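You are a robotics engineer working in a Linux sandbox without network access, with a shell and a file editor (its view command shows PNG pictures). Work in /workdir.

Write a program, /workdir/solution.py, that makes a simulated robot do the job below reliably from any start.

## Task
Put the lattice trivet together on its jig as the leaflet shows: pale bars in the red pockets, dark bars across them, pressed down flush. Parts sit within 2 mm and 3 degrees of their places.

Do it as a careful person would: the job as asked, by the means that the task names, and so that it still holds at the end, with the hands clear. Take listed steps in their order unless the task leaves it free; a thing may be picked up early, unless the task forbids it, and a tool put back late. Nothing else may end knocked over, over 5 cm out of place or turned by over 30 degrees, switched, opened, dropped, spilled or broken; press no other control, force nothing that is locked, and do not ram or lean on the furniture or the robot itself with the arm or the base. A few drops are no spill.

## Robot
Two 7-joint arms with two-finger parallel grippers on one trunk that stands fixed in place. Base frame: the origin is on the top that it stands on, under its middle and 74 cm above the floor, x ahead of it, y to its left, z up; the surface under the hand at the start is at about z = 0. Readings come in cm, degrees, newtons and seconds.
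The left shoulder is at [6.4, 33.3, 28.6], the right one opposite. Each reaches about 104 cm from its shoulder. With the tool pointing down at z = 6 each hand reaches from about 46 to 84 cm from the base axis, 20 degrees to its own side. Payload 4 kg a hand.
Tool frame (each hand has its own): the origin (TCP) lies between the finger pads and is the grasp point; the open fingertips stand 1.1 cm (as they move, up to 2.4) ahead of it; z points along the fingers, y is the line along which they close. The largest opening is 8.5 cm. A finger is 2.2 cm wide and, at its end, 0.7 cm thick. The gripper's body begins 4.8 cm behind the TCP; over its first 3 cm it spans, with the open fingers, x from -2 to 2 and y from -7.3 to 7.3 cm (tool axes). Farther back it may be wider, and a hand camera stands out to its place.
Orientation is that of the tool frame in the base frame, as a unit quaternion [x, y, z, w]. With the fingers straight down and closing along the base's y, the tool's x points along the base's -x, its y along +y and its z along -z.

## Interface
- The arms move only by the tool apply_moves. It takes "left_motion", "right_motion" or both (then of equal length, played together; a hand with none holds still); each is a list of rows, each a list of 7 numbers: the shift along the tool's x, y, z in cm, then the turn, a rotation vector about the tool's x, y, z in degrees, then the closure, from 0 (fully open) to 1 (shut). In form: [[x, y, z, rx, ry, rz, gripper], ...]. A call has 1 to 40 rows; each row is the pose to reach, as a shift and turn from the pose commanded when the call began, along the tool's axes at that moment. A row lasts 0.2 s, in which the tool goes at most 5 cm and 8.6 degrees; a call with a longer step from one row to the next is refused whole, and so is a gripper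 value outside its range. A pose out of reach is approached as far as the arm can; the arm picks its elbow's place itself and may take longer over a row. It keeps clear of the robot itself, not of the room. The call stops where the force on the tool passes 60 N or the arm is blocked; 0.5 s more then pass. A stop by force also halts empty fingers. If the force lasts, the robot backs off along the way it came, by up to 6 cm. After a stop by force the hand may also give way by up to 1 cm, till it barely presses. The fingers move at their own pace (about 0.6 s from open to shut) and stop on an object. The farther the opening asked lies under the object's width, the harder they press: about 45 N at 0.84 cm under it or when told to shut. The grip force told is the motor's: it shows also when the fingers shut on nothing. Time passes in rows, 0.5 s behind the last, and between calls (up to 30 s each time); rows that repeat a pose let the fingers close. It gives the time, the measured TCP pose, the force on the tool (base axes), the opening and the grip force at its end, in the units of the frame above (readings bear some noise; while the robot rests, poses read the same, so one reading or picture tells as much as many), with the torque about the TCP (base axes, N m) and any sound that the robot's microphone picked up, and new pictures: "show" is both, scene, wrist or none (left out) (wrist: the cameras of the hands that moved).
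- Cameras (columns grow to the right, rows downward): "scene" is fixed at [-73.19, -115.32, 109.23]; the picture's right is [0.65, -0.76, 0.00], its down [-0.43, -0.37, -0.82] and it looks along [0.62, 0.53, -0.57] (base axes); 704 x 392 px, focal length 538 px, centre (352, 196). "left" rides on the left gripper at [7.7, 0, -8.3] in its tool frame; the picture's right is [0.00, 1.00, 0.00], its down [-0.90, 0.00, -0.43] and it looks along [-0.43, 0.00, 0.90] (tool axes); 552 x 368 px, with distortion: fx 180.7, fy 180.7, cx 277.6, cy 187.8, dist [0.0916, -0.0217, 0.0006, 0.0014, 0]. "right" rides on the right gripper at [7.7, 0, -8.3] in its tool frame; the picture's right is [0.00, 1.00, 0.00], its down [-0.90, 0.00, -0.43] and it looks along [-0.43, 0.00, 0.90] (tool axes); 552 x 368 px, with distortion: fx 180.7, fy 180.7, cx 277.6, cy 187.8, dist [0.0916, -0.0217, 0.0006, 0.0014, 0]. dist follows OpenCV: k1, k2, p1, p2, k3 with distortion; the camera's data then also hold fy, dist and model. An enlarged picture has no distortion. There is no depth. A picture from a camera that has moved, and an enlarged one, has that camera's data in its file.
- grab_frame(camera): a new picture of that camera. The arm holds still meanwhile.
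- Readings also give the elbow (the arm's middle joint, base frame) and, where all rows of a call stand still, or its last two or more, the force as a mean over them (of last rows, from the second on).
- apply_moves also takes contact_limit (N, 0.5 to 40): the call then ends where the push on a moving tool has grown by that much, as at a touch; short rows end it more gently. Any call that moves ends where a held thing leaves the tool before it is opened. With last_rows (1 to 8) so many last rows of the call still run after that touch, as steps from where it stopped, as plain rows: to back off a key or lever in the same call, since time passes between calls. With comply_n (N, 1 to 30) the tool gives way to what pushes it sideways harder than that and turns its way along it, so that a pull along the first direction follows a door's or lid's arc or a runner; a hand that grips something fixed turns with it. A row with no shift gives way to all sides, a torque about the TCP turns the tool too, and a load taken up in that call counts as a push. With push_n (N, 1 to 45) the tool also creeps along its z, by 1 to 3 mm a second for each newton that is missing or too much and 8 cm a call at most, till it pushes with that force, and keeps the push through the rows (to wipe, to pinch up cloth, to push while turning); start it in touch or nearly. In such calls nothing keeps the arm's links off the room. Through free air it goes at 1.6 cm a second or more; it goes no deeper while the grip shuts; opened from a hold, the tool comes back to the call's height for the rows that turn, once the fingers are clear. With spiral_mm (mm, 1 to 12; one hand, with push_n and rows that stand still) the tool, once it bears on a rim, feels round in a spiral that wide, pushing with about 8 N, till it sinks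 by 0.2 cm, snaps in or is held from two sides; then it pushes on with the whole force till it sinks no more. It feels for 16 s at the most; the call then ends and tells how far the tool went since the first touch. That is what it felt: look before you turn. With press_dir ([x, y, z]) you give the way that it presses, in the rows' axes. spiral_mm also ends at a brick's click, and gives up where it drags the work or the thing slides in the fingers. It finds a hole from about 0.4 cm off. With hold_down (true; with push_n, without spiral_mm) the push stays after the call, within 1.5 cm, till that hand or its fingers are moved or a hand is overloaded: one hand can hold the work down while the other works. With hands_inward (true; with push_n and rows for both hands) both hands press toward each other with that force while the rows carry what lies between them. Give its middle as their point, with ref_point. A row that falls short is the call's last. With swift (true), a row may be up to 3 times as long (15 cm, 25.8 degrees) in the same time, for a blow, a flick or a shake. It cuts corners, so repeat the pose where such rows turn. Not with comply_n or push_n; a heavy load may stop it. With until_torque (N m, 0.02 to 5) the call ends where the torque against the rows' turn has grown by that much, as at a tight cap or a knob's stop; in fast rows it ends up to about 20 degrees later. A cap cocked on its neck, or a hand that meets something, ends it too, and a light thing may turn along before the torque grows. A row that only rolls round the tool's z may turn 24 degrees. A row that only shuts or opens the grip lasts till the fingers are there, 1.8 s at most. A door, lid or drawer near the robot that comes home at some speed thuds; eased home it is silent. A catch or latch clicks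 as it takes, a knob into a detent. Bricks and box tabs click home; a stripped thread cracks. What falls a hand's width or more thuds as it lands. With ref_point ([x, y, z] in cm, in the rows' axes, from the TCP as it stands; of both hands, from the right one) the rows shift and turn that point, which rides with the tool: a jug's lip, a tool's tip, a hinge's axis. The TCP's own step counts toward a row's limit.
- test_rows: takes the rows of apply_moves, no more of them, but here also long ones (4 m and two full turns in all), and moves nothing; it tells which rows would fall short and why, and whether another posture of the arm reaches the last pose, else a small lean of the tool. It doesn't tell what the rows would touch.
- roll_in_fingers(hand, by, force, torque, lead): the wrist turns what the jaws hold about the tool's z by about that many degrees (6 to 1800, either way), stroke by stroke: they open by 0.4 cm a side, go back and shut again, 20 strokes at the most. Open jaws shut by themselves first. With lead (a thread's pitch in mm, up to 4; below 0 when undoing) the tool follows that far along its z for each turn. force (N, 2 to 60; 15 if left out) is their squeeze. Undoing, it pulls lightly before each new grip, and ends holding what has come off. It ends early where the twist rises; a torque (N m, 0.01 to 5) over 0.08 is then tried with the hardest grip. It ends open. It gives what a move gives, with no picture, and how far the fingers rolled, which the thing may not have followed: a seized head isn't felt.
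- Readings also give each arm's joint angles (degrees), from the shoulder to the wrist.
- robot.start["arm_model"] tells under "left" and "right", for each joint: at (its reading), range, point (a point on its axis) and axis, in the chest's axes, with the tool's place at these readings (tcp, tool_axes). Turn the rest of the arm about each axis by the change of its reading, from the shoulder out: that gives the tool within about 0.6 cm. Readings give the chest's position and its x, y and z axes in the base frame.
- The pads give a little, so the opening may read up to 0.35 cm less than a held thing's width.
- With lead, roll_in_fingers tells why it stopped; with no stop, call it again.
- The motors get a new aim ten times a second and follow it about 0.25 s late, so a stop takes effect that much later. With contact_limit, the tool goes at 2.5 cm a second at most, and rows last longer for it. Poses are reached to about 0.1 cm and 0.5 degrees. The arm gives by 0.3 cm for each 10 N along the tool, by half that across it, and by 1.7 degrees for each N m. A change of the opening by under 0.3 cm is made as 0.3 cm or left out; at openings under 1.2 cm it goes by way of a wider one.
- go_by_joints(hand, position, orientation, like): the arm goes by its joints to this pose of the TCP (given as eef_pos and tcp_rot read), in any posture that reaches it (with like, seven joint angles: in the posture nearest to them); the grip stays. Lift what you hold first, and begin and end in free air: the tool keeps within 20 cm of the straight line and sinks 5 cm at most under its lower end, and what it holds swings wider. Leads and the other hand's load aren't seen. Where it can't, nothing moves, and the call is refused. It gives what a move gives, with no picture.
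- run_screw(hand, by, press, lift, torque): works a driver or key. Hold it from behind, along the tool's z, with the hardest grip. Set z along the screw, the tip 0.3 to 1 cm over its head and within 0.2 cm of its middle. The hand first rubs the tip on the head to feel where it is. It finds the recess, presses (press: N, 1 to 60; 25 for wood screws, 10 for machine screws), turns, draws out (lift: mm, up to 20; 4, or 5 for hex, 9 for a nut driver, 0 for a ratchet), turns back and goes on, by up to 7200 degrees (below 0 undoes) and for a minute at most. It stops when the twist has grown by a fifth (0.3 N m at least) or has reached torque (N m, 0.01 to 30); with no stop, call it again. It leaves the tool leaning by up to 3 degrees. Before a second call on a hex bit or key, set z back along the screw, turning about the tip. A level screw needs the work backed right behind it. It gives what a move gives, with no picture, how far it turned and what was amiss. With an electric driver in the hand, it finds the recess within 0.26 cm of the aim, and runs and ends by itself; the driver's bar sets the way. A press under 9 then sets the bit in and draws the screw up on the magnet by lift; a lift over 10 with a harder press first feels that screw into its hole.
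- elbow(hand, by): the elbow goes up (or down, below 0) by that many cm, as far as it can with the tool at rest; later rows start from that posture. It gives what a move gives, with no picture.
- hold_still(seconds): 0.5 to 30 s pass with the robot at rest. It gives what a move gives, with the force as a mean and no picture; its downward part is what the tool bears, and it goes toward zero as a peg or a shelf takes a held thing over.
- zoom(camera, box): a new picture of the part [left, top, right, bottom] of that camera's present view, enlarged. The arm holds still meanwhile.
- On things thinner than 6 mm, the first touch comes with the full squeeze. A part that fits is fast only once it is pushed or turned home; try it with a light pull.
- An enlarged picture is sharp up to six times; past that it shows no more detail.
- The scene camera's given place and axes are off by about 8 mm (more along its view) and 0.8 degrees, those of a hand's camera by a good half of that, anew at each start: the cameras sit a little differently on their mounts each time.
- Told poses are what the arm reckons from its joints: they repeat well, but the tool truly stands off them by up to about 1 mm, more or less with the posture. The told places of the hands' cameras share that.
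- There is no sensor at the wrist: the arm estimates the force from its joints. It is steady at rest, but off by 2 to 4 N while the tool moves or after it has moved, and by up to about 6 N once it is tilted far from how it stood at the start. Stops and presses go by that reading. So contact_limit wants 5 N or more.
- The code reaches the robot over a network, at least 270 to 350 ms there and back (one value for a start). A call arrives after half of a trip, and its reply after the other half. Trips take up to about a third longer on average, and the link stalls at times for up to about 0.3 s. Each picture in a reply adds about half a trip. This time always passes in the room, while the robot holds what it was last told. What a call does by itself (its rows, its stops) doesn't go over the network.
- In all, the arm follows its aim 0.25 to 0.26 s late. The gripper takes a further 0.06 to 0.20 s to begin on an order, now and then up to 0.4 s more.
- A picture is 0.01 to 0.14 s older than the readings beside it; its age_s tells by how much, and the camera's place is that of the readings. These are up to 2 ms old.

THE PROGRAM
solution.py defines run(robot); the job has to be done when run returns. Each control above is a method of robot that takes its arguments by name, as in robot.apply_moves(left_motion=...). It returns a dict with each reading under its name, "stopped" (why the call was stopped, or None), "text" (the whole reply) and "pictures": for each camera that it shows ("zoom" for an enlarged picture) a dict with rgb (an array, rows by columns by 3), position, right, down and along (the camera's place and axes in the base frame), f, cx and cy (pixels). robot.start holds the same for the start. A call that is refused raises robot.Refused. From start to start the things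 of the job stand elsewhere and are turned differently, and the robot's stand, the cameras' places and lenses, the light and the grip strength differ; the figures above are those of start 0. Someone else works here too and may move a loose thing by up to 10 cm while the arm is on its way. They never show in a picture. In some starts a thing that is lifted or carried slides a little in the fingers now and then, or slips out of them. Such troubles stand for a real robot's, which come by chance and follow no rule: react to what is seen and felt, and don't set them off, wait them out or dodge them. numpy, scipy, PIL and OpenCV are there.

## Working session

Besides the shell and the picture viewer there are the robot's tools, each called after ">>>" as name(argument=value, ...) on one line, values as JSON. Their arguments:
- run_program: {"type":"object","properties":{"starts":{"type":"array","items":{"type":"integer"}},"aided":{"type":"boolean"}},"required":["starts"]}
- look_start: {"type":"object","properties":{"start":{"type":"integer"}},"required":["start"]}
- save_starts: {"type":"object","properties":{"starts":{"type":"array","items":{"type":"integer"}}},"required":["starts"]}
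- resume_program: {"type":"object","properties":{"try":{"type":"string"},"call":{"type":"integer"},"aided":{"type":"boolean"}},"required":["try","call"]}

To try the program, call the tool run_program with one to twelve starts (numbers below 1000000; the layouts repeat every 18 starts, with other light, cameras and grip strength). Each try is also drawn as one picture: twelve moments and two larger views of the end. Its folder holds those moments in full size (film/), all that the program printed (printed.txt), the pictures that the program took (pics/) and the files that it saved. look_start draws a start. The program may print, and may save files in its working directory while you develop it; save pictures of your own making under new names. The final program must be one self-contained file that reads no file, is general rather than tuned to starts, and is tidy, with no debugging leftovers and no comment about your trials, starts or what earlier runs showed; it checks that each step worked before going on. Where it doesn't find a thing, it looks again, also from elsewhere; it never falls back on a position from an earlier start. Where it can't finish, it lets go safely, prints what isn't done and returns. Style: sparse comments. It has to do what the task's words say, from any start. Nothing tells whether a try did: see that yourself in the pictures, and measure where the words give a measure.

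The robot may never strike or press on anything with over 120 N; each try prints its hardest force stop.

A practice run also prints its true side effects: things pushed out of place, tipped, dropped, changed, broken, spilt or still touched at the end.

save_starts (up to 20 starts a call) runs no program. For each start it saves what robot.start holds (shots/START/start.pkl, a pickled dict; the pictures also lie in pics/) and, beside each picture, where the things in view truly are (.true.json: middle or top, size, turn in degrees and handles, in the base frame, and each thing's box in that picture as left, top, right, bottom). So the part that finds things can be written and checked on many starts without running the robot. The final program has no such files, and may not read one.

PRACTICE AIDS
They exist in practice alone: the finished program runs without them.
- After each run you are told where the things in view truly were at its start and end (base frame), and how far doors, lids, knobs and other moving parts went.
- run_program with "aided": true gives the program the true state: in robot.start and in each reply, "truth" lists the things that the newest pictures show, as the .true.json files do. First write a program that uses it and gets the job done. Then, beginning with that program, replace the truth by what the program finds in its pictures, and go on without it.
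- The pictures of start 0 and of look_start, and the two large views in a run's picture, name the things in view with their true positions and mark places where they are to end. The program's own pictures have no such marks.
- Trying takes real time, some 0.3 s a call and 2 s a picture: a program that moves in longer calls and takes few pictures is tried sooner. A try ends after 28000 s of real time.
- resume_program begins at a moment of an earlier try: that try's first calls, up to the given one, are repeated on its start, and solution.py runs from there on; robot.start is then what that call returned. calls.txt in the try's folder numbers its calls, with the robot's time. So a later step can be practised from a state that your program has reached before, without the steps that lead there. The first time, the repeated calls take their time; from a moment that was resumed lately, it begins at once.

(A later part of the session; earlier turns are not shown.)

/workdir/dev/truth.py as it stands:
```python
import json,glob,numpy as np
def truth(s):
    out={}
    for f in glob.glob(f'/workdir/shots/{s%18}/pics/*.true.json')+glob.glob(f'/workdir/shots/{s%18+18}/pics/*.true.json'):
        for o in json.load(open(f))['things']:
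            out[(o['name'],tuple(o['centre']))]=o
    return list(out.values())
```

>>> run_program(starts=[19])

```text
start 19: the program ran to its end; ended at 394 s after 203 calls; force stops 0; side effects: none; picture: runs/016_start19/film.png
truly, at the start (base frame, cm): short maple bar middle [24.2, 0.1, 2.3], turned 48.0 degrees; long maple bar middle [10.2, 6.5, 2.3], turned 143.0 degrees; long maple bar middle [16.5, 17.6, 2.3], turned 90.0 degrees; short maple bar middle [32.6, 20.6, 2.3], turned 110.0 degrees; short walnut bar middle [52.8, -23.1, 2.3], turned 45.0 degrees; long walnut bar middle [49.1, -19.4, 2.3], turned 45.0 degrees; long walnut bar middle [60.2, -30.5, 2.3], turned 45.0 degrees; short walnut bar middle [56.5, -26.8, 2.3], turned 45.0 degrees; trivet leaflet middle [65.1, 14.9, 13.3], turned -46.0 degrees; trivet jig middle [38.9, -6.4, 2.5], turned -45.0 degrees; trivet board middle [40.3, -4.9, 1.1], turned -45.0 degrees
truly, at the end (base frame, cm): short maple bar middle [34.3, -10.8, 3.9], turned -45.0 degrees; long maple bar middle [37.3, -7.9, 3.9], turned 135.0 degrees; long maple bar middle [40.3, -4.9, 3.9], turned 135.0 degrees; short maple bar middle [43.3, -2.0, 3.9], turned 135.0 degrees; short walnut bar middle [34.3, -2.0, 3.9], turned 45.0 degrees; long walnut bar middle [37.3, -4.9, 3.9], turned 45.0 degrees; long walnut bar middle [40.3, -7.9, 3.9], turned 45.0 degrees; short walnut bar middle [43.3, -10.9, 3.9], turned 45.0 degrees; trivet jig middle [38.8, -6.4, 2.5], turned -45.0 degrees; trivet board middle [40.3, -4.9, 1.1], turned -45.0 degrees; trivet leaflet middle [65.1, 14.9, 13.3], turned -46.0 degrees; folded orange t-shirt middle [29.8, 48.2, 3.1], turned 136.0 degrees; folded orange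 t-shirt middle [28.7, 48.1, 1.0], turned 134.0 degrees; toy mallet middle [47.6, 54.8, 1.7], turned 135.0 degrees
Setback: the short dark bar is no longer where it was
The trivet is put together.
```

View /workdir/runs/016_start19/film.png

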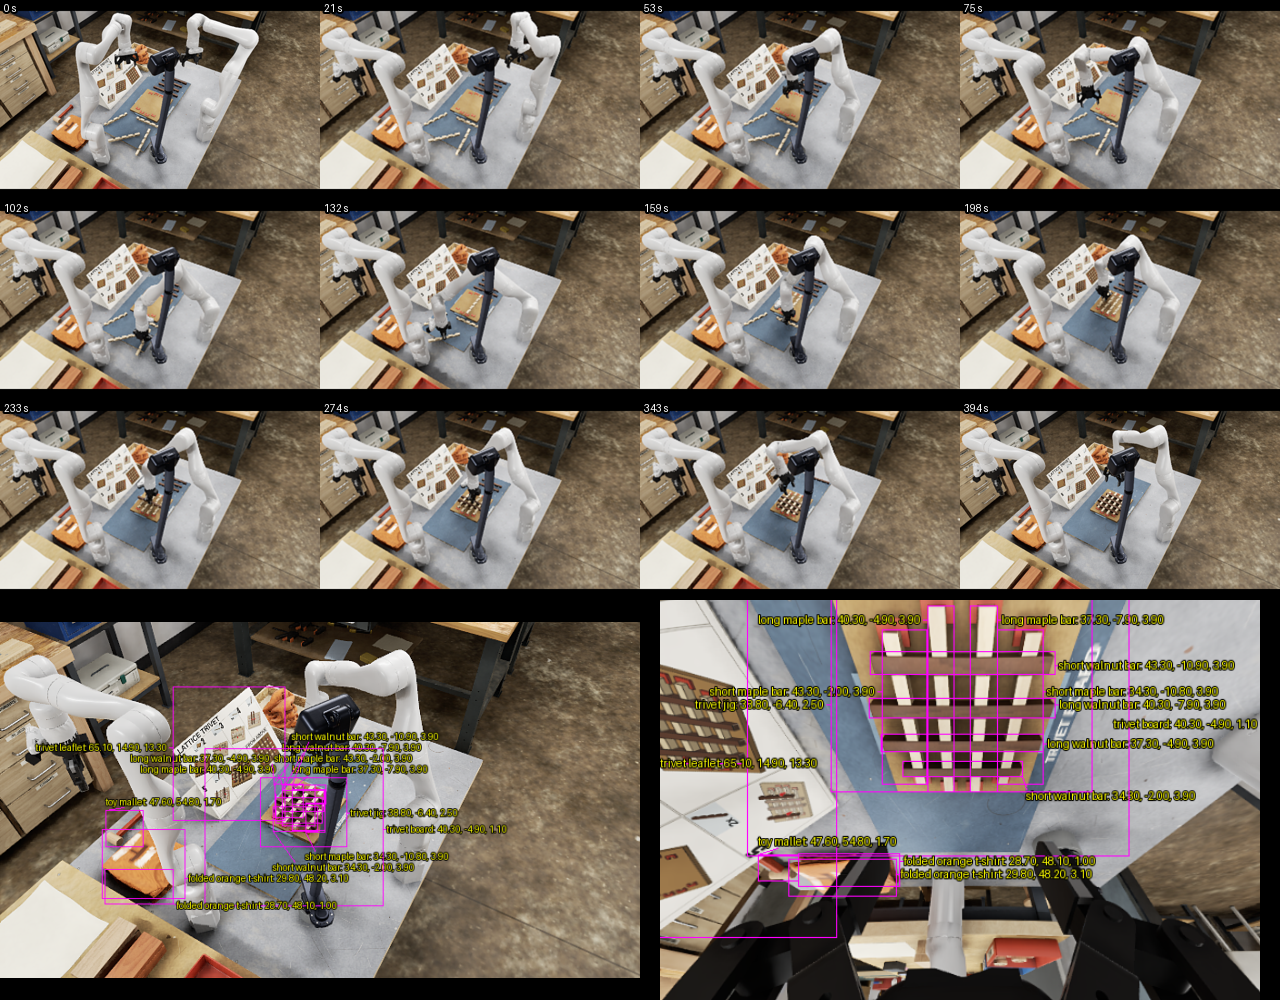

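```bash
cd /workdir; grep -v "hold\|base\|posture\|^      " runs/016_start19/log.txt | cut -c1-150
```

```text
jig 0.91 [ 38.89  -6.42   3.03   0.     0.   135.  ] [ 0.02 -0.12  0.3  -0.36  0.13  0.04]
jig 0.91 [ 38.89  -6.44   3.04   0.     0.   134.86] [-0.01 -0.1   0.31 -0.35  0.15  0.2 ]
bars [ 56. -23.   3.] 4 
bars [22. 11.  3.] 8 
plan long pale bar [ 10.17   6.46   2.3    0.     0.   142.87] 0.00 (0, 0, np.float64(1.4)) 3.40 twist -121.71
  sight [-0.05 -0.05  0.   -0.   -0.   -0.01] 0.95
  sight [ 0.02  0.03  0.    0.   -0.   -0.02] 0.93
  down [0. 0.] [ 0.03  0.08  0.24  0.06 -0.45  0.08] [ 3.9 -1.8  0.9]
  corner [0.08 0.09 0.31] [ 2.9 -1.6  2.4]
plan long pale bar [16.51 17.58  2.3  -0.   -0.   90.14] -0.00 (0, 0, np.float64(1.4)) 3.40 twist 11.38
  sight [ 0.03 -0.    0.    0.    0.    0.04] 0.95
  sight [0.01 0.   0.   0.   0.   0.03] 0.92
  down [0. 0.] [ 0.08 -0.03 -0.01  0.06  0.19  0.04] [3.1 0.1 0.9]
  corner [ 0.09  0.01 -0.  ] [4.9 1.2 0.2]
plan short pale bar [24.23  0.11  2.3  -0.    0.   47.46] -0.00 (0, 0, np.float64(1.4)) 2.50 twist -14.45
  sight [0.01 0.05 0.   0.   0.   0.05] 0.92
  sight [ 0.02 -0.01  0.   -0.    0.    0.01] 0.94
  down [0. 0.] [ 0.06 -0.   -0.01 -0.21  0.08  0.33] [ 1.   0.9 -0.9]
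  corner [0.04 0.1  0.05] [ 3.  -0.6 -1.8]
plan short pale bar [ 32.72  20.51   2.3    0.    -0.   109.33] -0.00 (0, 0, np.float64(1.4)) 3.40 twist -134.61
  sight [-0.    0.08  0.    0.   -0.    0.07] 0.94
  sight [ 0.   -0.01  0.   -0.   -0.   -0.02] 0.93
  down [0. 0.] [ 0.05  0.    0.03  0.13 -0.22 -0.21] [0.3 2.4 0.8]
  corner [0.05 0.01 0.03] [ 2.8  2.  -0.1]
inspect (False, 2.1) [[0.01, 0.07, -0.03], [0.01, 0.06, 0.03]] 0.91
inspect (False, -2.1) [[0.02, 0.02, 0.04], [0.02, 0.03, 0.04]] 0.88
inspect (False, 6.3) [[0.02, 0.05, 0.01], [0.02, 0.04, 0.02]] 0.88
inspect (False, -6.3) [[0.02, 0.04, -0.01], [0.02, 0.03, 0.02]] 0.90
plan long dark bar [ 49.07 -19.5    2.3   -0.     0.    44.62] -180.00 (0, 0, np.float64(1.4000000000000004)) 3.40 twist 26.71
  sight [ 0.07  0.03  0.    0.    0.   -0.36] 0.97
  sight [-0.02 -0.02 -0.    0.   -0.    0.03] 0.98
  down [0. 0.] [ 0.05  0.01  0.05 -0.1   0.06 -0.  ] [0.9 1.3 1.2]
  pressed -0.05 [-0.7 -0.1  0.5]
  corner [-0.03 -0.02 -0.05] [ 0.5  2.  -0.1]
plan long dark bar [ 60.1  -30.6    2.3    0.    -0.    44.78] 180.00 (0, 0, np.float64(1.4000000000000004)) 3.40 twist 41.90
  sight [ 0.06 -0.01 -0.    0.   -0.   -0.08] 0.98
  sight [-0.   -0.01 -0.   -0.   -0.   -0.07] 0.96
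  down [0. 0.] [ 0.    0.03  0.06  0.07  0.09 -0.06] [ 0.4 -0.6  0.2]
  pressed -0.06 [ 1.9  0.3 -0.7]
  corner [-0.04 -0.02 -0.06] [ 2.   0.4 -1.6]
plan short dark bar [ 52.73 -23.2    2.3    0.     0.    44.87] -180.00 (0, 0, np.float64(1.4000000000000004)) 3.40 twist 32.57
  sight [ 0.    0.02  0.    0.    0.   -0.17] 0.98
  sight [ 0.03 -0.01  0.    0.    0.    0.08] 0.98
  down [0. 0.] [ 0.06  0.05  0.    0.15 -0.11  0.06] [ 1.4 -0.7 -0.4]
  pressed -0.01 [ 1.6 -0.3 -1.2]
  corner [-0.04 -0.02 -0.  ] [ 3.   1.3 -0.6]
plan short dark bar [ 56.41 -26.91   2.3    0.     0.    44.79] -180.00 (0, 0, np.float64(1.4000000000000004)) 3.40 twist 37.50
  sight [-0.   -0.02  0.   -0.    0.   -0.1 ] 0.97
  sight [-1.54 -0.06 -0.   -0.   -0.    0.26] 0.10
PRINT Setback: the short dark bar is no longer where it was
bars [ 56. -27.   2.] 1 
inspect (False, 2.1) [[-0.04, 0.08, -0.0], [-0.04, 0.1, -0.01]] 0.96
inspect (False, -2.1) [[-0.05, 0.03, 0.03], [-0.05, 0.05, 0.03]] 0.93
inspect (False, 6.3) [[-0.04, 0.04, 0.04], [-0.04, 0.11, -0.02]] 0.94
inspect (False, -6.3) [[-0.06, 0.05, 0.02], [-0.06, 0.05, 0.02]] 0.94
inspect (True, 2.1) [[-0.02, 0.03, 0.06], [0.04, 0.03, -0.07]] 0.91
inspect (True, -2.1) [[-0.03, 0.02, 0.08], [0.0, 0.01, -0.05]] 0.85
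inspect (True, 6.3) [[-0.01, 0.03, 0.06], [0.0, 0.03, -0.0]] 0.91
plan short dark bar [ 58.58 -33.56   2.3    0.    -0.    48.51] -180.00 (0, 0, np.float64(1.4000000000000004)) 3.40 twist 48.80
  sight [ 0.04  0.01  0.    0.    0.   -0.19] 0.98
  sight [-0.03 -0.03  0.    0.    0.    0.02] 0.98
  down [0. 0.] [ 0.03  0.02  0.01 -0.09  0.03 -0.19] [2.1 0.  0.3]
  pressed -0.01 [ 2.  -0.2  0.8]
  corner [ 0.01 -0.03 -0.01] [ 1.6 -0.1  0.7]
inspect (False, 2.1) [[-0.03, 0.08, -0.0], [-0.03, 0.1, 0.03]] 0.95
inspect (False, -2.1) [[-0.05, 0.03, 0.05], [-0.05, 0.04, 0.04]] 0.92
inspect (False, 6.3) [[-0.01, 0.06, 0.02], [-0.01, 0.08, 0.03]] 0.96
inspect (False, -6.3) [[-0.06, 0.06, 0.04], [-0.06, 0.04, 0.03]] 0.92
inspect (True, 2.1) [[-0.03, 0.02, 0.06], [0.04, 0.02, -0.04]] 0.91
inspect (True, -2.1) [[-0.05, 0.02, 0.09], [0.02, 0.02, -0.06]] 0.85
inspect (True, 6.3) [[-0.03, 0.04, 0.05], [0.02, 0.04, -0.0]] 0.91
inspect (True, -6.3) [[-0.07, 0.04, 0.06], [0.02, 0.04, 0.05]] 0.88
PRINT The trivet is put together.
```

>>> run_program(starts=[28,34,30])

```text
start 28: the program ran to its end; ended at 560 s after 274 calls; force stops 0; side effects: none; picture: runs/017_start28/film.png
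truly, at the start (base frame, cm): short maple bar middle [22.7, 2.0, 2.3], turned -90.0 degrees; long maple bar middle [33.1, 2.0, 2.3], turned -90.0 degrees; short maple bar middle [39.1, 3.3, 2.3], turned -101.0 degrees; short walnut bar middle [26.0, -43.7, 2.3], turned 0.0 degrees; long walnut bar middle [26.0, -38.5, 2.3], turned 0.0 degrees; long walnut bar middle [26.0, -54.1, 2.3], turned 0.0 degrees; short walnut bar middle [26.0, -48.9, 2.3], turned 0.0 degrees; trivet jig middle [28.0, -22.0, 2.5], turned -90.0 degrees; orange t-shirt middle [65.0, -64.8, 4.3], its own corners (two of the hem, then the upper outer ends) [[54.4, -62.6, 0.8], [76.5, -59.8, 1.7], [71.0, -65.3, 0.7], [61.6, -65.2, 0.7]], the middle of its top edge [74.5, -67.6, 0.8], 17% lying open; trivet board middle [30.0, -22.0, 1.1], turned -90.0 degrees; trivet leaflet middle [61.0, -21.5, 13.3], turned -85.0 degrees; plywood crate middle [65.0, -64.0, 2.8], turned 180.0 degrees; folded orange t-shirt middle [60.2, 23.0, 3.1], turned 91.0 degrees; folded orange t-shirt middle [59.3, 23.7, 1.0], turned 89.0 degrees
truly, at the end (base frame, cm): short maple bar middle [21.6, -21.9, 3.9], turned -90.0 degrees; long maple bar middle [30.0, -22.0, 3.9], turned -90.0 degrees; long maple bar middle [25.8, -22.0, 3.9], turned -90.0 degrees; short maple bar middle [34.2, -22.0, 3.9], turned -90.0 degrees; short walnut bar middle [27.9, -15.7, 3.9], turned 0.0 degrees; long walnut bar middle [28.0, -19.9, 3.9], turned 0.0 degrees; long walnut bar middle [27.9, -24.1, 3.9], turned 0.0 degrees; short walnut bar middle [27.9, -28.3, 3.9], turned 0.0 degrees; trivet jig middle [28.0, -22.0, 2.5], turned -90.0 degrees; trivet board middle [30.0, -22.0, 1.1], turned -90.0 degrees; truck chassis middle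 [31.0, 55.0, 18.5], turned 92.0 degrees; truck chassis middle [39.5, 55.0, 18.5], turned 93.0 degrees; truck chassis middle [31.0, 55.0, 16.7], turned 91.0 degrees; truck chassis middle [39.5, 55.0, 16.7], turned 90.0 degrees; truck chassis middle [31.0, 55.0, 14.9], turned 92.0 degrees; truck chassis middle [39.5, 55.0, 14.9], turned 90.0 degrees
Setback: the bar has slid in the fingers
Not done: the dark bars aren't all flush

start 34: the program ran to its end; ended at 835 s after 394 calls; force stops 0; side effects: none; picture: runs/017_start34/film.png
truly, at the start (base frame, cm): short maple bar middle [27.7, 2.0, 2.3], turned -90.0 degrees; long maple bar middle [14.9, 7.1, 0.7], turned -99.0 degrees; long maple bar middle [38.1, 2.0, 2.3], turned -90.0 degrees; short maple bar middle [32.9, 2.0, 2.3], turned -90.0 degrees; short walnut bar middle [31.0, -43.7, 2.3], turned 0.0 degrees; long walnut bar middle [31.0, -38.5, 2.3], turned 0.0 degrees; long walnut bar middle [31.0, -54.1, 2.3], turned 0.0 degrees; short walnut bar middle [31.0, -48.9, 2.3], turned 0.0 degrees; trivet jig middle [33.0, -22.0, 2.5], turned -90.0 degrees; trivet board middle [35.0, -22.0, 1.1], turned -90.0 degrees; trivet leaflet middle [65.4, -27.9, 13.3], turned -94.0 degrees
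truly, at the end (base frame, cm): short maple bar middle [27.7, 2.0, 2.3], turned -90.0 degrees; long maple bar middle [16.5, 6.9, 0.7], turned -94.0 degrees; long maple bar middle [30.9, -21.9, 3.9], turned -90.0 degrees; short maple bar middle [32.9, 2.0, 2.3], turned -90.0 degrees; short walnut bar middle [31.0, -43.7, 2.3], turned 0.0 degrees; long walnut bar middle [31.0, -38.5, 2.3], turned 0.0 degrees; long walnut bar middle [31.0, -54.1, 2.3], turned 0.0 degrees; short walnut bar middle [31.0, -48.9, 2.3], turned 0.0 degrees; trivet jig middle [33.0, -22.0, 2.5], turned -90.0 degrees; trivet board middle [35.0, -22.0, 1.1], turned -90.0 degrees; truck chassis middle [36.0, 55.0, 18.5], turned 92.0 degrees; truck chassis middle [36.0, 55.0, 16.7], turned 91.0 degrees; truck chassis middle [44.5, 55.0, 18.5], turned 93.0 degrees; truck chassis middle [36.0, 55.0, 14.9], turned 92.0 degrees; truck chassis middle [44.5, 55.0, 16.7], turned 90.0 degrees; truck chassis middle [44.5, 55.0, 14.9], turned 90.0 degrees
Setback: the long pale bar slipped from the fingers
Setback: the long pale bar slipped from the fingers
Setback: there is no way to take the long pale bar
Setback: there is no way to take the long pale bar
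Setback: there is no way to take the long pale bar
Setback: there is no way to take the long pale bar
Setback: there is no way to take the long pale bar
Setback: there is no way to take the long pale bar
Setback: there is no way to take the long pale bar
Setback: there is no way to take the long pale bar
Setback: there is no way to take the long pale bar
Setback: there is no way to take the long pale bar
Setback: there is no way to take the long pale bar
Setback: there is no way to take the long pale bar
Setback: there is no way to take the long pale bar
Setback: there is no way to take the long pale bar
Setback: there is no way to take the long pale bar
Setback: there is no way to take the long pale bar
Setback: there is no way to take the long pale bar
Setback: there is no way to take the long pale bar
Setback: there is no way to take the long pale bar
Setback: there is no way to take the long pale bar
Setback: there is no way to take the long pale bar
Not done: only 1 of 8 bars are in

start 30: the program ran to its end; ended at 562 s after 276 calls; force stops 0; side effects: none; picture: runs/017_start30/film.png
truly, at the start (base frame, cm): short maple bar middle [21.5, 26.7, 2.3], turned -23.0 degrees; long maple bar middle [18.0, -8.9, 0.9], turned -44.0 degrees; long maple bar middle [19.4, 7.1, 2.3], turned 25.0 degrees; short maple bar middle [11.4, 13.8, 2.3], turned 73.0 degrees; short walnut bar middle [49.3, -19.6, 2.3], turned 45.0 degrees; long walnut bar middle [45.6, -15.9, 2.3], turned 45.0 degrees; long walnut bar middle [56.6, -26.9, 2.3], turned 45.0 degrees; short walnut bar middle [53.0, -23.3, 2.3], turned 45.0 degrees; trivet leaflet middle [61.8, 18.0, 13.3], turned -50.0 degrees; trivet jig middle [35.4, -2.8, 2.5], turned -45.0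 degrees; trivet board middle [36.8, -1.4, 1.1], turned -45.0 degrees
truly, at the end (base frame, cm): short maple bar middle [39.8, 1.6, 3.9], turned -45.0 degrees; long maple bar middle [33.8, -4.3, 3.9], turned -45.0 degrees; long maple bar middle [36.8, -1.4, 3.9], turned -45.0 degrees; short maple bar middle [30.8, -7.3, 3.9], turned 135.0 degrees; short walnut bar middle [30.8, 1.6, 3.9], turned 45.0 degrees; long walnut bar middle [33.8, -1.4, 3.9], turned 45.0 degrees; long walnut bar middle [36.8, -4.3, 3.9], turned 45.0 degrees; short walnut bar middle [39.8, -7.3, 3.9], turned 45.0 degrees; trivet jig middle [35.3, -2.8, 2.5], turned -45.0 degrees; trivet board middle [36.8, -1.4, 1.1], turned -45.0 degrees; trivet leaflet middle [61.8, 18.0, 13.3], turned -50.0 degrees; folded orange t-shirt middle [26.3, 51.8, 3.1], turned 136.0 degrees; folded orange t-shirt middle [25.1, 51.6, 1.0], turned 134.0 degrees; toy mallet middle [44.0, 58.3, 1.7], turned 135.0 degrees
Setback: the long pale bar slipped from the fingers
Setback: the long pale bar slipped from the fingers
Setback: the long pale bar is no longer where it was
Setback: the bar has slid in the fingers
The trivet is put together.
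```

```bash
cd /workdir; echo 28; grep -v "hold\|base\|posture\|^      \|sight" runs/017_start28/log.txt | cut -c1-130 | tail -62
```

```text
28
inspect (False, -2.1) [[0.0, -0.03, 0.05], [0.0, 0.01, -0.02]] 0.87
inspect (False, 6.3) [[-0.03, 0.02, -0.01], [-0.03, 0.05, -0.03]] 0.89
inspect (False, -6.3) [[0.01, -0.02, 0.02], [0.01, 0.0, -0.04]] 0.91
inspect (True, 2.1) [[-0.0, -0.05, 0.07], [-0.04, -0.05, -0.09]] 0.86
plan long dark bar [ 30.94 -38.94   2.3    0.    -0.    -0.05] 180.00 (4.2, 0, np.float64(1.4000000000000004)) 3.40 twist 11.06
  down [0. 0.] [-0.06  0.02  0.03 -0.13 -0.04  0.09] [-2.1 -1.2  2.1]
  pressed -0.03 [-2.3 -1.7  2.3]
  corner [-0.02  0.04 -0.03] [-1.8 -1.5  1.7]
plan short dark bar [ 26.06 -43.64   2.3   -0.     0.     0.04] -180.00 (0, -7, np.float64(1.4000000000000004)) 3.40 twist 27.53
  down [0. 0.] [-0.05  0.06 -0.    0.24 -0.03 -0.2 ] [-1.9  0.9  3.3]
  pressed -0.02 [-1.2  0.9  2.5]
  corner [-0.04 -0.03 -0.01] [-3.8  0.2 -0.3]
plan short dark bar [ 26.05 -48.87   2.3    0.    -0.     0.09] -180.00 (0, -7, np.float64(1.4000000000000004)) 3.40 twist 38.17
  down [0. 0.] [-0.02 -0.02  0.05 -0.29  0.06  0.3 ] [-2.9  1.2  3.1]
  pressed -0.06 [-2.1  0.2  2.1]
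  corner [ 0.02  0.03 -0.05] [-2.5 -0.3  2. ]
inspect (False, 2.1) [[0.0, 0.11, 0.02], [0.0, 0.06, 0.02]] 0.94
inspect (False, -2.1) [[-0.01, 0.09, 0.04], [-0.01, 0.05, 0.01]] 0.93
inspect (False, 6.3) [[0.01, 0.1, 0.02], [0.01, 0.05, 0.01]] 0.95
inspect (False, -6.3) [[-0.01, 0.11, 0.01], [-0.01, 0.04, -0.01]] 0.94
inspect (True, 2.1) [[-0.03, 0.01, 0.08], [0.04, 0.01, -0.05]] 0.89
inspect (True, -2.1) [[-0.03, 0.03, 0.11], [0.01, 0.03, -0.06]] 0.87
inspect (True, 6.3) [[-0.05, -0.01, 0.13], [0.0, -0.01, 0.01]] 0.83
inspect (True, -6.3) [[0.02, 0.03, 0.13], [0.01, 0.03, 0.03]] 0.83
  press -0.03 [-2.6  0.3  2.9]
  press -0.03 [-3.4 -0.7  2.8]
  press -0.04 [-2.8  0.1  2.3]
    ! right 465.70 ['right hand out of reach, approached as far as the arm can: row 4 (row 4: joint 4 at its end (1 is at the shou
    ! right 466.80 ['right hand out of reach, approached as far as the arm can: row 1'] [10.3, 12.7, -2.2, 144.9, 0.5, 22.5, -13.1
    ! right 468.30 ['right hand out of reach, approached as far as the arm can: row 2 (row 2: joint 4 at its end (1 is at the shou
    ! right 469.50 ['right hand out of reach, approached as far as the arm can: row 1'] [-1.3, 12.4, -16.0, 144.8, 7.9, 23.4, -21.
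inspect (False, 2.1) [[0.0, 0.11, -0.02], [0.0, 0.06, 0.01]] 0.96
inspect (False, -2.1) [[-0.0, 0.09, 0.02], [-0.0, 0.02, 0.03]] 0.95
inspect (False, 6.3) [[0.01, 0.09, 0.02], [0.01, 0.05, -0.03]] 0.97
inspect (False, -6.3) [[-0.01, 0.08, -0.0], [-0.01, 0.02, -0.01]] 0.95
inspect (True, 2.1) [[-0.02, -0.01, 0.09], [0.04, -0.01, -0.04]] 0.87
inspect (True, -2.1) [[-0.02, 0.01, 0.1], [0.02, 0.01, -0.08]] 0.88
inspect (True, 6.3) [[-0.04, -0.03, 0.12], [0.02, -0.03, 0.0]] 0.82
inspect (True, -6.3) [[0.03, 0.02, 0.13], [0.02, 0.02, 0.0]] 0.84
  press -0.05 [-2.7 -0.1  2.2]
  press -0.04 [-3.4 -0.6  2.8]
  press -0.04 [-3.4 -0.7  1.5]
    ! right 511.10 ['right hand out of reach, approached as far as the arm can: row 4 (row 4: joint 4 at its end (1 is at the shou
    ! right 512.30 ['right hand out of reach, approached as far as the arm can: row 1'] [-29.0, 19.8, -52.0, 145.1, 35.9, 27.1, -5
    ! right 513.70 ['right hand out of reach, approached as far as the arm can: row 2 (row 2: joint 4 at its end (1 is at the shou
    ! right 515.00 ['right hand out of reach, approached as far as the arm can: row 1'] [-33.7, 20.5, -58.2, 145.0, 37.7, 29.3, -5
inspect (False, 2.1) [[0.01, 0.1, 0.02], [0.01, 0.07, -0.02]] 0.94
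inspect (False, -2.1) [[-0.0, 0.08, 0.02], [-0.0, 0.04, 0.01]] 0.92
inspect (False, 6.3) [[0.01, 0.1, 0.0], [0.01, 0.06, -0.01]] 0.94
inspect (False, -6.3) [[-0.01, 0.09, -0.0], [-0.01, 0.03, -0.02]] 0.96
inspect (True, 2.1) [[-0.02, -0.0, 0.06], [0.03, -0.0, -0.0]] 0.86
inspect (True, -2.1) [[-0.03, 0.01, 0.09], [0.02, 0.01, -0.11]] 0.89
inspect (True, 6.3) [[-0.05, -0.01, 0.16], [0.01, -0.01, -0.04]] 0.84
inspect (True, -6.3) [[0.03, 0.03, 0.13], [0.01, 0.03, -0.03]] 0.87
  press -0.01 [-2.6 -0.5  2.6]
  press -0.04 [-1.  -0.8  2.1]
  press -0.02 [-2.6 -1.   2. ]
    ! right 554.20 ['right hand out of reach, approached as far as the arm can: row 4 (row 4: joint 4 at its end (1 is at the shou
    ! right 555.50 ['right hand out of reach, approached as far as the arm can: row 1'] [-35.0, 23.6, -60.8, 144.8, 42.7, 30.7, -6
    ! right 556.80 ['right hand out of reach, approached as far as the arm can: row 2 (row 2: joint 4 at its end (1 is at the shou
    ! right 558.10 ['right hand out of reach, approached as far as the arm can: row 1'] [-34.3, 21.0, -58.7, 144.9, 37.8, 29.6, -5
PRINT Not done: the dark bars aren't all flush
```

```bash
cd /workdir; echo 34; grep -v "base" runs/017_start34/log.txt | cut -c1-190 | head -90
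```

```text
34
jig 0.93 [ 32.94 -21.93   2.99   0.     0.    89.89] [-0.2   0.1  -0.61  0.39 -0.33  0.03]
jig 0.92 [ 32.94 -21.93   2.99   0.    -0.    90.04] [-0.24  0.09 -0.6   0.36 -0.21 -0.06]
bars [ 33. -46.   3.] 4 
      short dark bar[ 31.  -43.6   2.3   0.    0.    0.1] -180 
      long dark bar[ 31.  -54.    2.3   0.    0.    0.1] 180 
      long dark bar[ 31.  -38.4   2.3  -0.   -0.    0.1] -180 
      short dark bar[ 31.  -48.8   2.3   0.   -0.    0.1] 180
bars [33.  2.  3.] 8 
      short dark bar[ 31.  -43.6   2.3   0.    0.    0.1] -180 
      long dark bar[ 31.  -54.    2.3   0.    0.    0.1] 180 
      long dark bar[ 31.  -38.4   2.3  -0.   -0.    0.1] -180 
      short dark bar[ 31.  -48.8   2.3   0.   -0.    0.1] 180 
      short pale bar[32.8  2.1  2.3 -0.   0.  90.2] -0 
      short pale bar[27.6  2.   2.3 -0.  -0.  90.2] 0 
      long pale bar[14.9  7.1  0.7 -0.  -0.  81. ] -90 
      long pale bar[38.   2.1  2.3  0.   0.  90.1] 0
    ! right 76.40 ['right hand out of reach, approached as far as the arm can: row 1'] [60.8, 23.9, 31.9, 94.7, -28.1, 70.9, -65.0]
posture [60.8, 23.9, 31.9, 94.7, -28.1, 70.9, -65.0]
plan long pale bar [38.    2.06  2.3   0.    0.   90.11] 0.00 (0, 0, np.float64(1.4)) 3.40 twist 41.90
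  sight [ 0.01 -0.02 -0.   -0.   -0.   -0.07] 0.97
  sight [-0.01  0.02 -0.    0.   -0.   -0.03] 0.94
    ! right 92.70 ['stopped in row 4 (right hand): the held thing left the tool; the commanded pose is now the measured one'] [50.3, 36.6, 4.1, 98.5, -3.3, 44.8, 45.6]
PRINT Setback: the long pale bar slipped from the fingers
posture [50.2, 33.9, 4.1, 96.8, -2.8, 49.3, 45.2]
bars [38.  2.  9.] 8 
      short dark bar[ 31.  -43.6   2.3   0.    0.    0.1] -180 
      long dark bar[ 31.  -54.    2.3   0.    0.    0.1] 180 
      long dark bar[ 31.  -38.4   2.3  -0.   -0.    0.1] -180 
      short dark bar[ 31.  -48.8   2.3   0.   -0.    0.1] 180 
      long pale bar[14.9  7.1  0.7 -0.  -0.  81. ] -90 
      short pale bar[32.8  2.   2.3 -0.  -0.  90.2] 0 
      short pale bar[27.6  2.   2.3 -0.   0.  90.1] 0 
      long pale bar[39.6  2.1  2.1  0.  -0.  90.6] 90
posture [57.2, 29.2, 34.7, 87.1, -30.7, 75.7, -60.6]
plan long pale bar [39.62  2.14  2.1   0.   -0.   90.64] 90.00 (0, 0, np.float64(0.9999999999999999)) 3.80 twist 43.78
  sight [ 0.44  0.04  0.07  0.02 -0.03  0.36] 0.79
  sight [-0.46  0.02  0.03  0.01 -0.01 -1.77] 0.94
  hold [-0.01 -0.01 -0.    0.01 -0.12  0.47] 0.92 
  hold [-0.   -0.03  0.    0.02 -0.1   0.55] 0.91 
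  hold [ 0.02  0.01  0.14 -0.04  0.01 -0.02] 0.93 
  hold [ 0.02  0.    0.14 -0.02 -0.05 -0.03] 0.94 
  hold [ 0.02  0.    0.15 -0.01 -0.03 -0.06] 0.96 
  down [0. 0.] [-0.02 -0.01 -0.06  0.02 -0.42  0.07] [-1.   1.7  1.3]
  corner [ 0.06  0.02 -0.03] [ 0.2 -1.6  1.9]
posture [28.9, 12.8, 6.3, 133.1, -2.8, 34.1, 69.6]
plan long pale bar [14.9   7.1   0.7  -0.   -0.   81.01] -90.00 (0, 0, np.float64(0.9999999999999999)) 3.80 twist 2.89
  sight [-0.02  0.02  0.   -0.   -0.   -0.1 ] 0.77
  sight [ 0.    0.01  0.   -0.    0.    0.08] 0.82
    ! right 197.50 ['stopped in row 5 (right hand): the held thing left the tool; the commanded pose is now the measured one'] [79.9, 30.4, 3.6, 111.1, -2.9, 38.5, 6.5]
PRINT Setback: the long pale bar slipped from the fingers
posture [79.9, 27.3, 3.6, 109.5, -2.5, 43.0, 6.1]
bars [15.  7.  9.] 7 
      short dark bar[ 31.  -43.6   2.3   0.    0.    0.1] -180 
      long dark bar[ 31.  -54.    2.3   0.    0.    0.1] 180 
      long dark bar[ 31.  -38.4   2.3  -0.   -0.    0.1] -180 
      short dark bar[ 31.  -48.8   2.3   0.   -0.    0.1] 180 
      short pale bar[32.8  2.   2.3 -0.  -0.  90.2] 0 
      short pale bar[27.7  2.   2.3 -0.   0.  90.1] -0 
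      long pale bar[16.4  6.9  0.7  0.   0.  85.8] -90
inspect (False, 2.1) [[0.03, 0.07, -0.02], [0.03, 0.02, 0.04]] 0.91
posture [46.5, 24.6, 24.2, 108.1, -2.3, 68.1, 23.8]
PRINT Setback: there is no way to take the long pale bar
posture [46.5, 24.6, 24.3, 108.1, -2.3, 68.1, 23.8]
bars [16.  7.  1.] 7 
      short dark bar[ 31.  -43.6   2.3   0.    0.    0.1] -180 
      long dark bar[ 31.  -54.    2.3   0.    0.    0.1] 180 
      long dark bar[ 31.  -38.4   2.3  -0.   -0.    0.1] -180 
      short dark bar[ 31.  -48.8   2.3   0.   -0.    0.1] 180 
      short pale bar[32.8  2.   2.3 -0.  -0.  90.2] 0 
      short pale bar[27.6  2.   2.3 -0.   0.  90.1] -0 
      long pale bar[16.4  6.9  0.7  0.   0.  85.7] -90
inspect (False, 2.1) [[0.04, 0.03, 0.03], [0.04, 0.06, 0.01]] 0.90
posture [48.0, 25.0, 26.4, 108.1, -3.2, 68.3, 24.9]
PRINT Setback: there is no way to take the long pale bar
posture [48.0, 25.0, 26.4, 108.1, -3.2, 68.3, 24.8]
bars [16.  7.  1.] 7 
      short dark bar[ 31.  -43.6   2.3   0.    0.    0.1] -180 
      long dark bar[ 31.  -54.    2.3   0.    0.    0.1] 180 
      long dark bar[ 31.  -38.4   2.3  -0.   -0.    0.1] -180 
      short dark bar[ 31.  -48.8   2.3   0.   -0.    0.1] 180 
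      short pale bar[32.8  2.   2.3 -0.  -0.  90.2] 0 
      short pale bar[27.6  2.   2.3  0.   0.  90. ] 0 
      long pale bar[16.4  6.9  0.7  0.  -0.  85.7] -90
inspect (False, 2.1) [[0.04, 0.05, -0.0], [0.04, 0.04, -0.0]] 0.92
posture [49.5, 25.3, 28.4, 108.1, -3.8, 68.3, 25.6]
PRINT Setback: there is no way to take the long pale bar
posture [49.5, 25.3, 28.4, 108.2, -3.8, 68.3, 25.5]
bars [16.  7.  1.] 7 
      short dark bar[ 31.  -43.6   2.3   0.    0.    0.1] -180 
      long dark bar[ 31.  -54.    2.3   0.    0.    0.1] 180 
```

```bash
cd /workdir; echo 30; grep -v "base\|dark bar\[\|posture" runs/017_start30/log.txt | cut -c1-150 | head -84; echo 28;  grep -B12 -A6 "slid in" runs/017_start28/log.txt | cut -c1-150 | head -40
```

```text
30
jig 0.93 [ 35.26  -2.89   3.01   0.    -0.   135.34] [-0.36  0.14 -1.2   0.11 -0.12  0.21]
jig 0.92 [ 35.27  -2.9    3.02   0.01  -0.   135.09] [-0.37  0.11 -1.19  0.03 -0.18  0.48]
bars [ 52. -20.   3.] 4 
bars [18. 14.  3.] 8 
      short pale bar[11.3 13.7  2.3  0.   0.  73.3] 0 
      short pale bar[ 21.4  26.7   2.3   0.   -0.  157.3] 0 
      long pale bar[19.4  7.1  2.3 -0.   0.  25.3] -0 
      long pale bar[ 17.9  -9.    0.9   0.    0.  136.4] 0
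plan long pale bar [ 17.89  -9.03   0.9    0.     0.   136.4 ] 0.00 (0, 0, 0.3) 3.40 twist -108.26
  sight [ 0.04  0.01 -0.    0.    0.   -0.09] 0.97
  sight [-0.   -0.03 -0.   -0.   -0.    0.08] 0.95
    ! right 90.20 ['stopped in row 4 (right hand): the held thing left the tool; the commanded pose is now the measured one'] [55.9, 18.9, -9.1, 136.1
PRINT Setback: the long pale bar slipped from the fingers
bars [18. -9.  9.] 8 
      short pale bar[11.3 13.7  2.3  0.   0.  73.3] 0 
      short pale bar[ 21.4  26.7   2.3   0.   -0.  157.3] 0 
      long pale bar[19.4  7.1  2.3 -0.   0.  25.3] -0 
      long pale bar[ 18.2  -8.7   0.9  -0.    0.  133.2] -0
plan long pale bar [ 18.15  -8.65   0.9   -0.     0.   133.18] -0.00 (0, 0, 0.3) 3.40 twist -111.32
  sight [-0.04 -0.01 -0.    0.   -0.    0.05] 0.98
  sight [ 0.05  0.01  0.    0.   -0.   -0.07] 0.97
  hold [-0.01  0.01 -0.02 -0.02  0.04  0.13] 0.97 
    ! right 129.10 ['stopped in row 4 (right hand): the held thing left the tool; the commanded pose is now the measured one'] [44.3, 17.8, -5.7, 131.
PRINT Setback: the long pale bar slipped from the fingers
bars [ 25. -11.  11.] 8 
      short pale bar[11.3 13.7  2.3  0.   0.  73.3] 0 
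      short pale bar[ 21.4  26.7   2.3   0.   -0.  157.3] 0 
      long pale bar[19.4  7.1  2.3 -0.   0.  25.3] -0 
      long pale bar[ 19.  -14.8   0.9   0.   -0.  153.3] 0
plan long pale bar [19.39  7.06  2.3  -0.    0.   25.32] -0.00 (0, 0, np.float64(1.4)) 3.40 twist -46.84
  sight [-0.02 -0.01  0.   -0.    0.   -0.05] 0.96
  sight [-2.27  0.24  0.    0.   -0.   -0.54] 0.07
PRINT Setback: the long pale bar is no longer where it was
bars [19.  7.  2.] 8 
      short pale bar[ 21.4  26.7   2.3   0.   -0.  157.3] 0 
      long pale bar[ 19.  -14.8   0.9   0.   -0.  153.3] 0 
      short pale bar[11.2 13.7  2.3 -0.   0.  73.3] -0 
      long pale bar[22.3 13.6  2.3  0.   0.  25.4] -0
plan long pale bar [ 18.97 -14.78   0.9    0.    -0.   153.28] 0.00 (4.2, -14, np.float64(1.4)) 3.40 twist -71.16
  sight [ 0.01 -0.03  0.   -0.   -0.    0.  ] 0.97
  sight [ 0.04  0.    0.   -0.   -0.    0.02] 0.95
  hold [ 0.02  0.    0.03 -0.04 -0.24 -0.16] 0.93 
  hold [ 0.02  0.01  0.03 -0.03 -0.27 -0.13] 0.93 
  hold [ 0.01  0.01  0.03 -0.03 -0.26 -0.07] 0.93 
  down [0. 0.] [-0.01  0.01 -0.05  0.19 -0.22  0.24] [1.4 0.3 4.8]
  corner [ 0.07  0.07 -0.03] [ 3.3  1.2 -1.5]
plan long pale bar [22.29 13.6   2.3   0.    0.   25.42] -0.00 (0, 0, np.float64(1.4)) 3.40 twist -45.86
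  sight [-0.   -0.04 -0.   -0.    0.   -0.11] 0.98
  sight [ 0.   -0.    0.    0.    0.    0.02] 0.93
  hold [ 0.   -0.01 -0.01 -0.02  0.16  0.07] 0.94 
  hold [-0.01 -0.02 -0.   -0.02  0.04  0.1 ] 0.98 
  hold [-0.01 -0.01 -0.   -0.01  0.05  0.08] 0.98 
  down [0. 0.] [-0.02  0.02 -0.05  0.11 -0.01  0.08] [1.5 1.4 5. ]
  corner [ 0.04  0.08 -0.03] [ 5.2  0.  -0.8]
plan short pale bar [11.23 13.71  2.3  -0.    0.   73.33] -0.00 (0, 0, np.float64(1.4)) 3.40 twist -10.80
  sight [-0.01 -0.08 -0.    0.   -0.   -0.11] 0.97
  sight [-0.01  0.02 -0.    0.   -0.   -0.05] 0.97
  hold [ 0.   -0.01 -0.   -0.01  0.05  0.03] 0.89 
  hold [0.01 0.   0.   0.04 0.07 0.01] 0.95 
  hold [ 0.02 -0.01  0.01  0.02  0.06  0.05] 0.97 
  down [0. 0.] [-0.    0.03  0.01  0.2  -0.03  0.2 ] [2.2 0.3 1. ]
  corner [0.06 0.07 0.05] [ 4.4 -0.3  0.7]
    ! right 267.70 ['right hand out of reach, approached as far as the arm can: row 1'] [36.2, 21.9, -12.4, 118.4, 6.9, 40.1, 81.9]
plan short pale bar [ 21.4   26.66   2.3    0.    -0.   157.27] 0.00 (0, 0, np.float64(1.4)) 3.40 twist -98.69
  sight [-0.01 -0.   -0.    0.   -0.    0.  ] 0.96
  sight [-0.   -0.01 -0.    0.    0.   -0.06] 0.97
  hold [-0.03  0.01 -0.01  0.01 -0.05  0.11] 0.98 
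  hold [-0.02  0.02 -0.02 -0.01 -0.03  0.15] 0.97 
  hold [-0.02  0.02 -0.02 -0.02 -0.03  0.12] 0.98 
  down [0. 0.] [-0.08  0.01 -0.02  0.1   0.02 -0.22] [1.2 0.6 1.3]
  corner [ 0.   -0.01 -0.01] [4.3 0.3 0.7]
inspect (False, 2.1) [[0.03, 0.06, 0.03], [0.03, 0.08, 0.03]] 0.89
inspect (False, -2.1) [[0.01, 0.03, 0.11], [0.01, 0.03, 0.07]] 0.87
inspect (False, 6.3) [[0.02, -0.01, 0.13], [0.02, 0.03, 0.0]] 0.89
inspect (False, -6.3) [[0.01, 0.05, 0.07], [0.01, 0.02, 0.04]] 0.79
plan long dark bar [ 45.5  -15.9    2.3   -0.     0.    44.99] -180.00 (0, 0, np.float64(1.4000000000000004)) 3.40 twist 21.00
  sight [-0.01  0.05  0.    0.    0.   -0.12] 0.97
  sight [-0.02 -0.02  0.    0.   -0.    0.  ] 0.96
  hold [ 0.    0.01 -0.    0.01  0.   -0.01] 0.97 
  hold [ 0.63  0.01  0.41 -0.01 -3.36  0.2 ] 0.92 MOVED
PRINT Setback: the bar has slid in the fingers
  set down [ 0.12  0.   -0.16  0.1  -0.33 -0.09] [ 23.16   9.12   2.3  166.19  69.09  -0.  ]
bars [23.  9.  2.] 4 
inspect (False, 2.1) [[0.03, 0.06, 0.03], [0.03, 0.06, 0.02]] 0.87
28
  base [ 0.05  0.07 -0.02 -0.01 -0.02  0.06] miss [-0.01  0.05 -3.2   0.09  0.16 -0.03]
  hold [-0.09 -0.   -0.01 -0.    0.05  0.11] 0.90 
  base [ 0.02  0.08 -0.03 -0.   -0.02  0.08] miss [ 0.01  0.02 -2.27  0.06  0.17 -0.04]
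  down [0. 0.] [-0.03 -0.01  0.01  0.1   0.04 -0.09] [-1.5 -0.8  1. ]
  pressed -0.01 [-2.4 -1.1  2. ]
  corner [-0.04 -0.04 -0.02] [-2.2 -0.2 -0.4]
posture [18.5, 19.1, -5.9, 123.1, -1.3, 44.2, -23.0]
plan long dark bar [ 26.09 -54.08   2.3    0.    -0.    -0.07] -180.00 (4.2, 0, np.float64(1.4000000000000004)) 3.40 twist 40.96
  sight [-0.31  0.   -0.   -0.   -0.   -0.05] 0.98
  sight [ 0.3  -0.02 -0.   -0.    0.    0.01] 0.98
  hold [-0.08 -0.01 -0.   -0.    0.01  0.17] 0.98 
  hold [ 1.09 -0.01 -0.01 -0.    0.02  0.16] 0.81 MOVED
PRINT Setback: the bar has slid in the fingers
  set down [0.03 0.04 0.1  0.   0.02 0.11] [ 32.03 -38.92   2.35 179.99  -0.09   0.01]
posture [-8.3, 16.3, 4.5, 129.3, -2.2, 34.4, 14.4]
bars [ 32. -39.   2.] 3 
      long dark bar[ 30.9 -38.9   2.3   0.   -0.   -0.1] 180 
      short dark bar[ 26.1 -43.6   2.3  -0.    0.    0. ] -180 
      short dark bar[ 26.  -48.9   2.3   0.   -0.    0.1] -180
```

View /workdir/runs/017_start34/film.png

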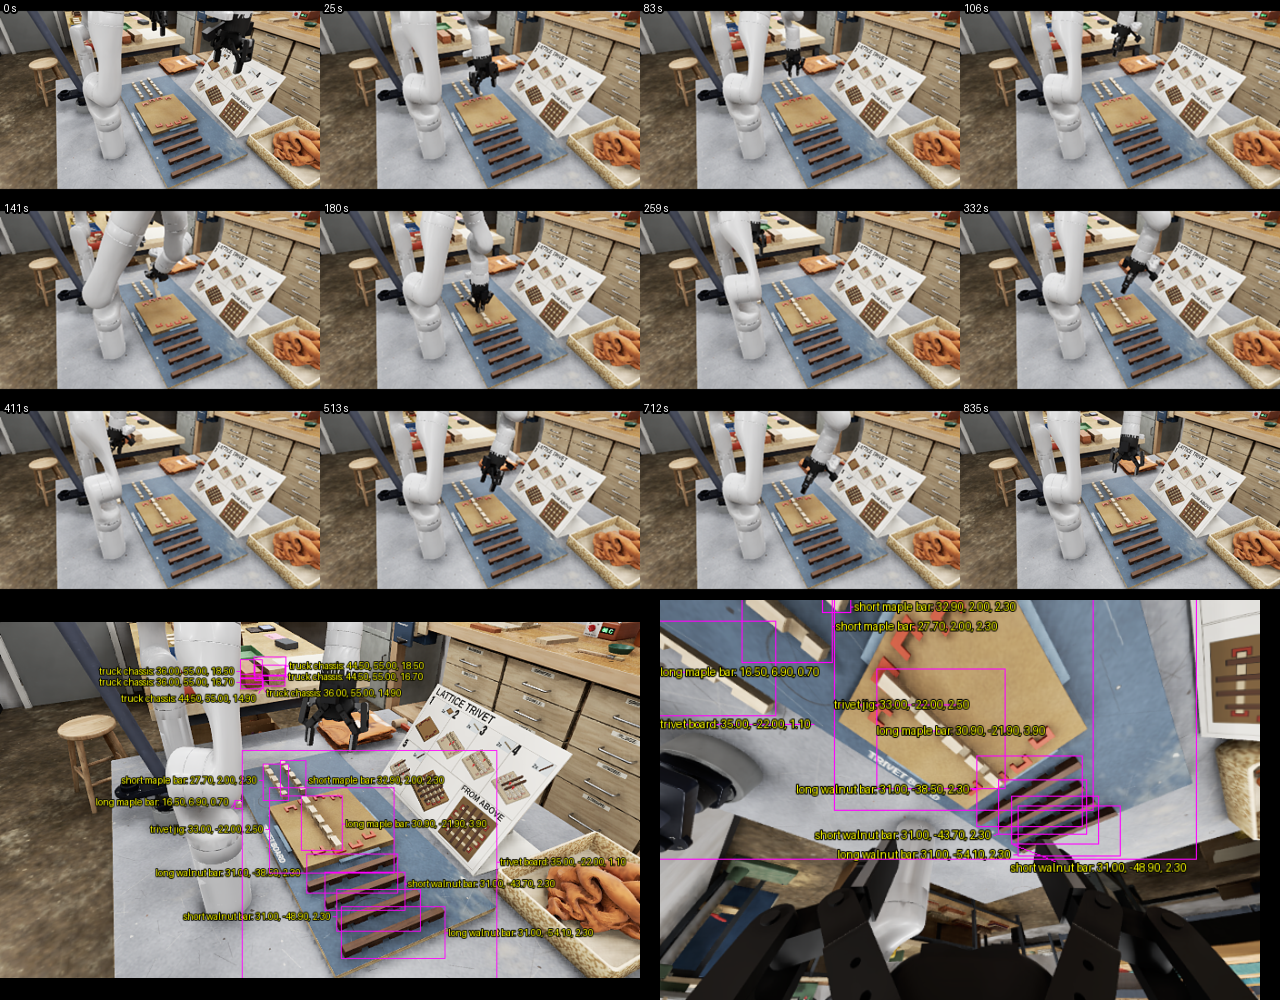

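```bash
cd /workdir; cat dev/lib.py | head -60; cat dev/tools.py | head -50; ls runs/017_start28/pics | wc -l;  ls runs/017_start28/pics | head -4; grep -n "" runs/017_start34/calls.txt | awk 'NR>=88 && NR<=108' | cut -c1-110
```

```text
import glob as _g
for _f in sorted(_g.glob('/workdir/dev/src/[a-d]*.py'))+['/workdir/dev/tools.py','/workdir/dev/truth.py']: exec(open(_f).read())
import time
_View=View
def View(p,fix=None,opening=8.5):
    return _View(p,np.zeros(6) if fix is None else fix,opening)
def runpics(run):
    d=glob.glob(f'/workdir/runs/{run}_*')[0]
    return sorted(glob.glob(d+'/pics/*right.png'),key=lambda f:int(os.path.basename(f).split('_')[0]))
def colruns(): return sorted(glob.glob('/workdir/runs/009_*')+glob.glob('/workdir/runs/010_*'),key=lambda d:int(d.split('start')[1]))
def colviews(d):
    fs=sorted(glob.glob(d+'/pics/*right.png'))[1:]; fix=np.zeros(6)
    return [View(loadpic(f),fix,8.5 if k<11 else 3.4) for k,f in enumerate(fs)]
import pickle,sys,json,glob,os
np.set_printoptions(suppress=True,precision=3,linewidth=170)
def draw(view,items,sc=2,solids=()):
    im=cv2.resize(view.rgb.astype(np.uint8)[...,::-1],None,fx=sc,fy=sc,interpolation=cv2.INTER_CUBIC)
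    for k,(shape,T) in enumerate(items):
        o=Outline(view,shape,T,0,[it for j,it in enumerate(items) if j!=k]+list(solids))
        if not len(o.X): continue
        for uv,s in zip(view.project(apply(T,o.X)),o.support()):
            cv2.circle(im,tuple(np.round(((uv+.5)*sc-.5)*8).astype(int)),12,(0,255,0) if s>.5 else (255,0,255),-1,cv2.LINE_AA,3)
    return im
def grid(ims,cols,name='/workdir/dev/m.png'):
    h=max(i.shape[0] for i in ims); w=max(i.shape[1] for i in ims)
    M=np.zeros((-(-len(ims)//cols)*h,cols*w,3),np.uint8)
    for k,i in enumerate(ims):
        r,c=divmod(k,cols); M[r*h:r*h+i.shape[0],c*w:c*w+i.shape[1]]=i
    cv2.imwrite(name,M)
def loadpic(f):
    p=json.load(open(f[:-4]+'.json')); p['rgb']=cv2.imread(f)[...,::-1].copy(); return p
156
000_left.json
000_left.png
000_right.json
000_right.png
88:88 203.8 s apply_moves
89:89 204.1 s grab_frame
90:90 207.2 s apply_moves
91:91 207.5 s grab_frame
92:92 210.5 s apply_moves
93:93 210.9 s grab_frame
94:94 217.4 s apply_moves
95:95 217.7 s grab_frame
96:96 220.7 s apply_moves
97:97 221.1 s grab_frame
98:98 224.1 s apply_moves
99:99 224.4 s grab_frame
100:100 226.8 s apply_moves
101:101 228.1 s apply_moves
102:102 231.1 s apply_moves
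103:103 231.5 s grab_frame
104:104 234.5 s apply_moves
105:105 234.8 s grab_frame
106:106 237.8 s apply_moves
107:107 238.2 s grab_frame
108:108 245.8 s apply_moves
```

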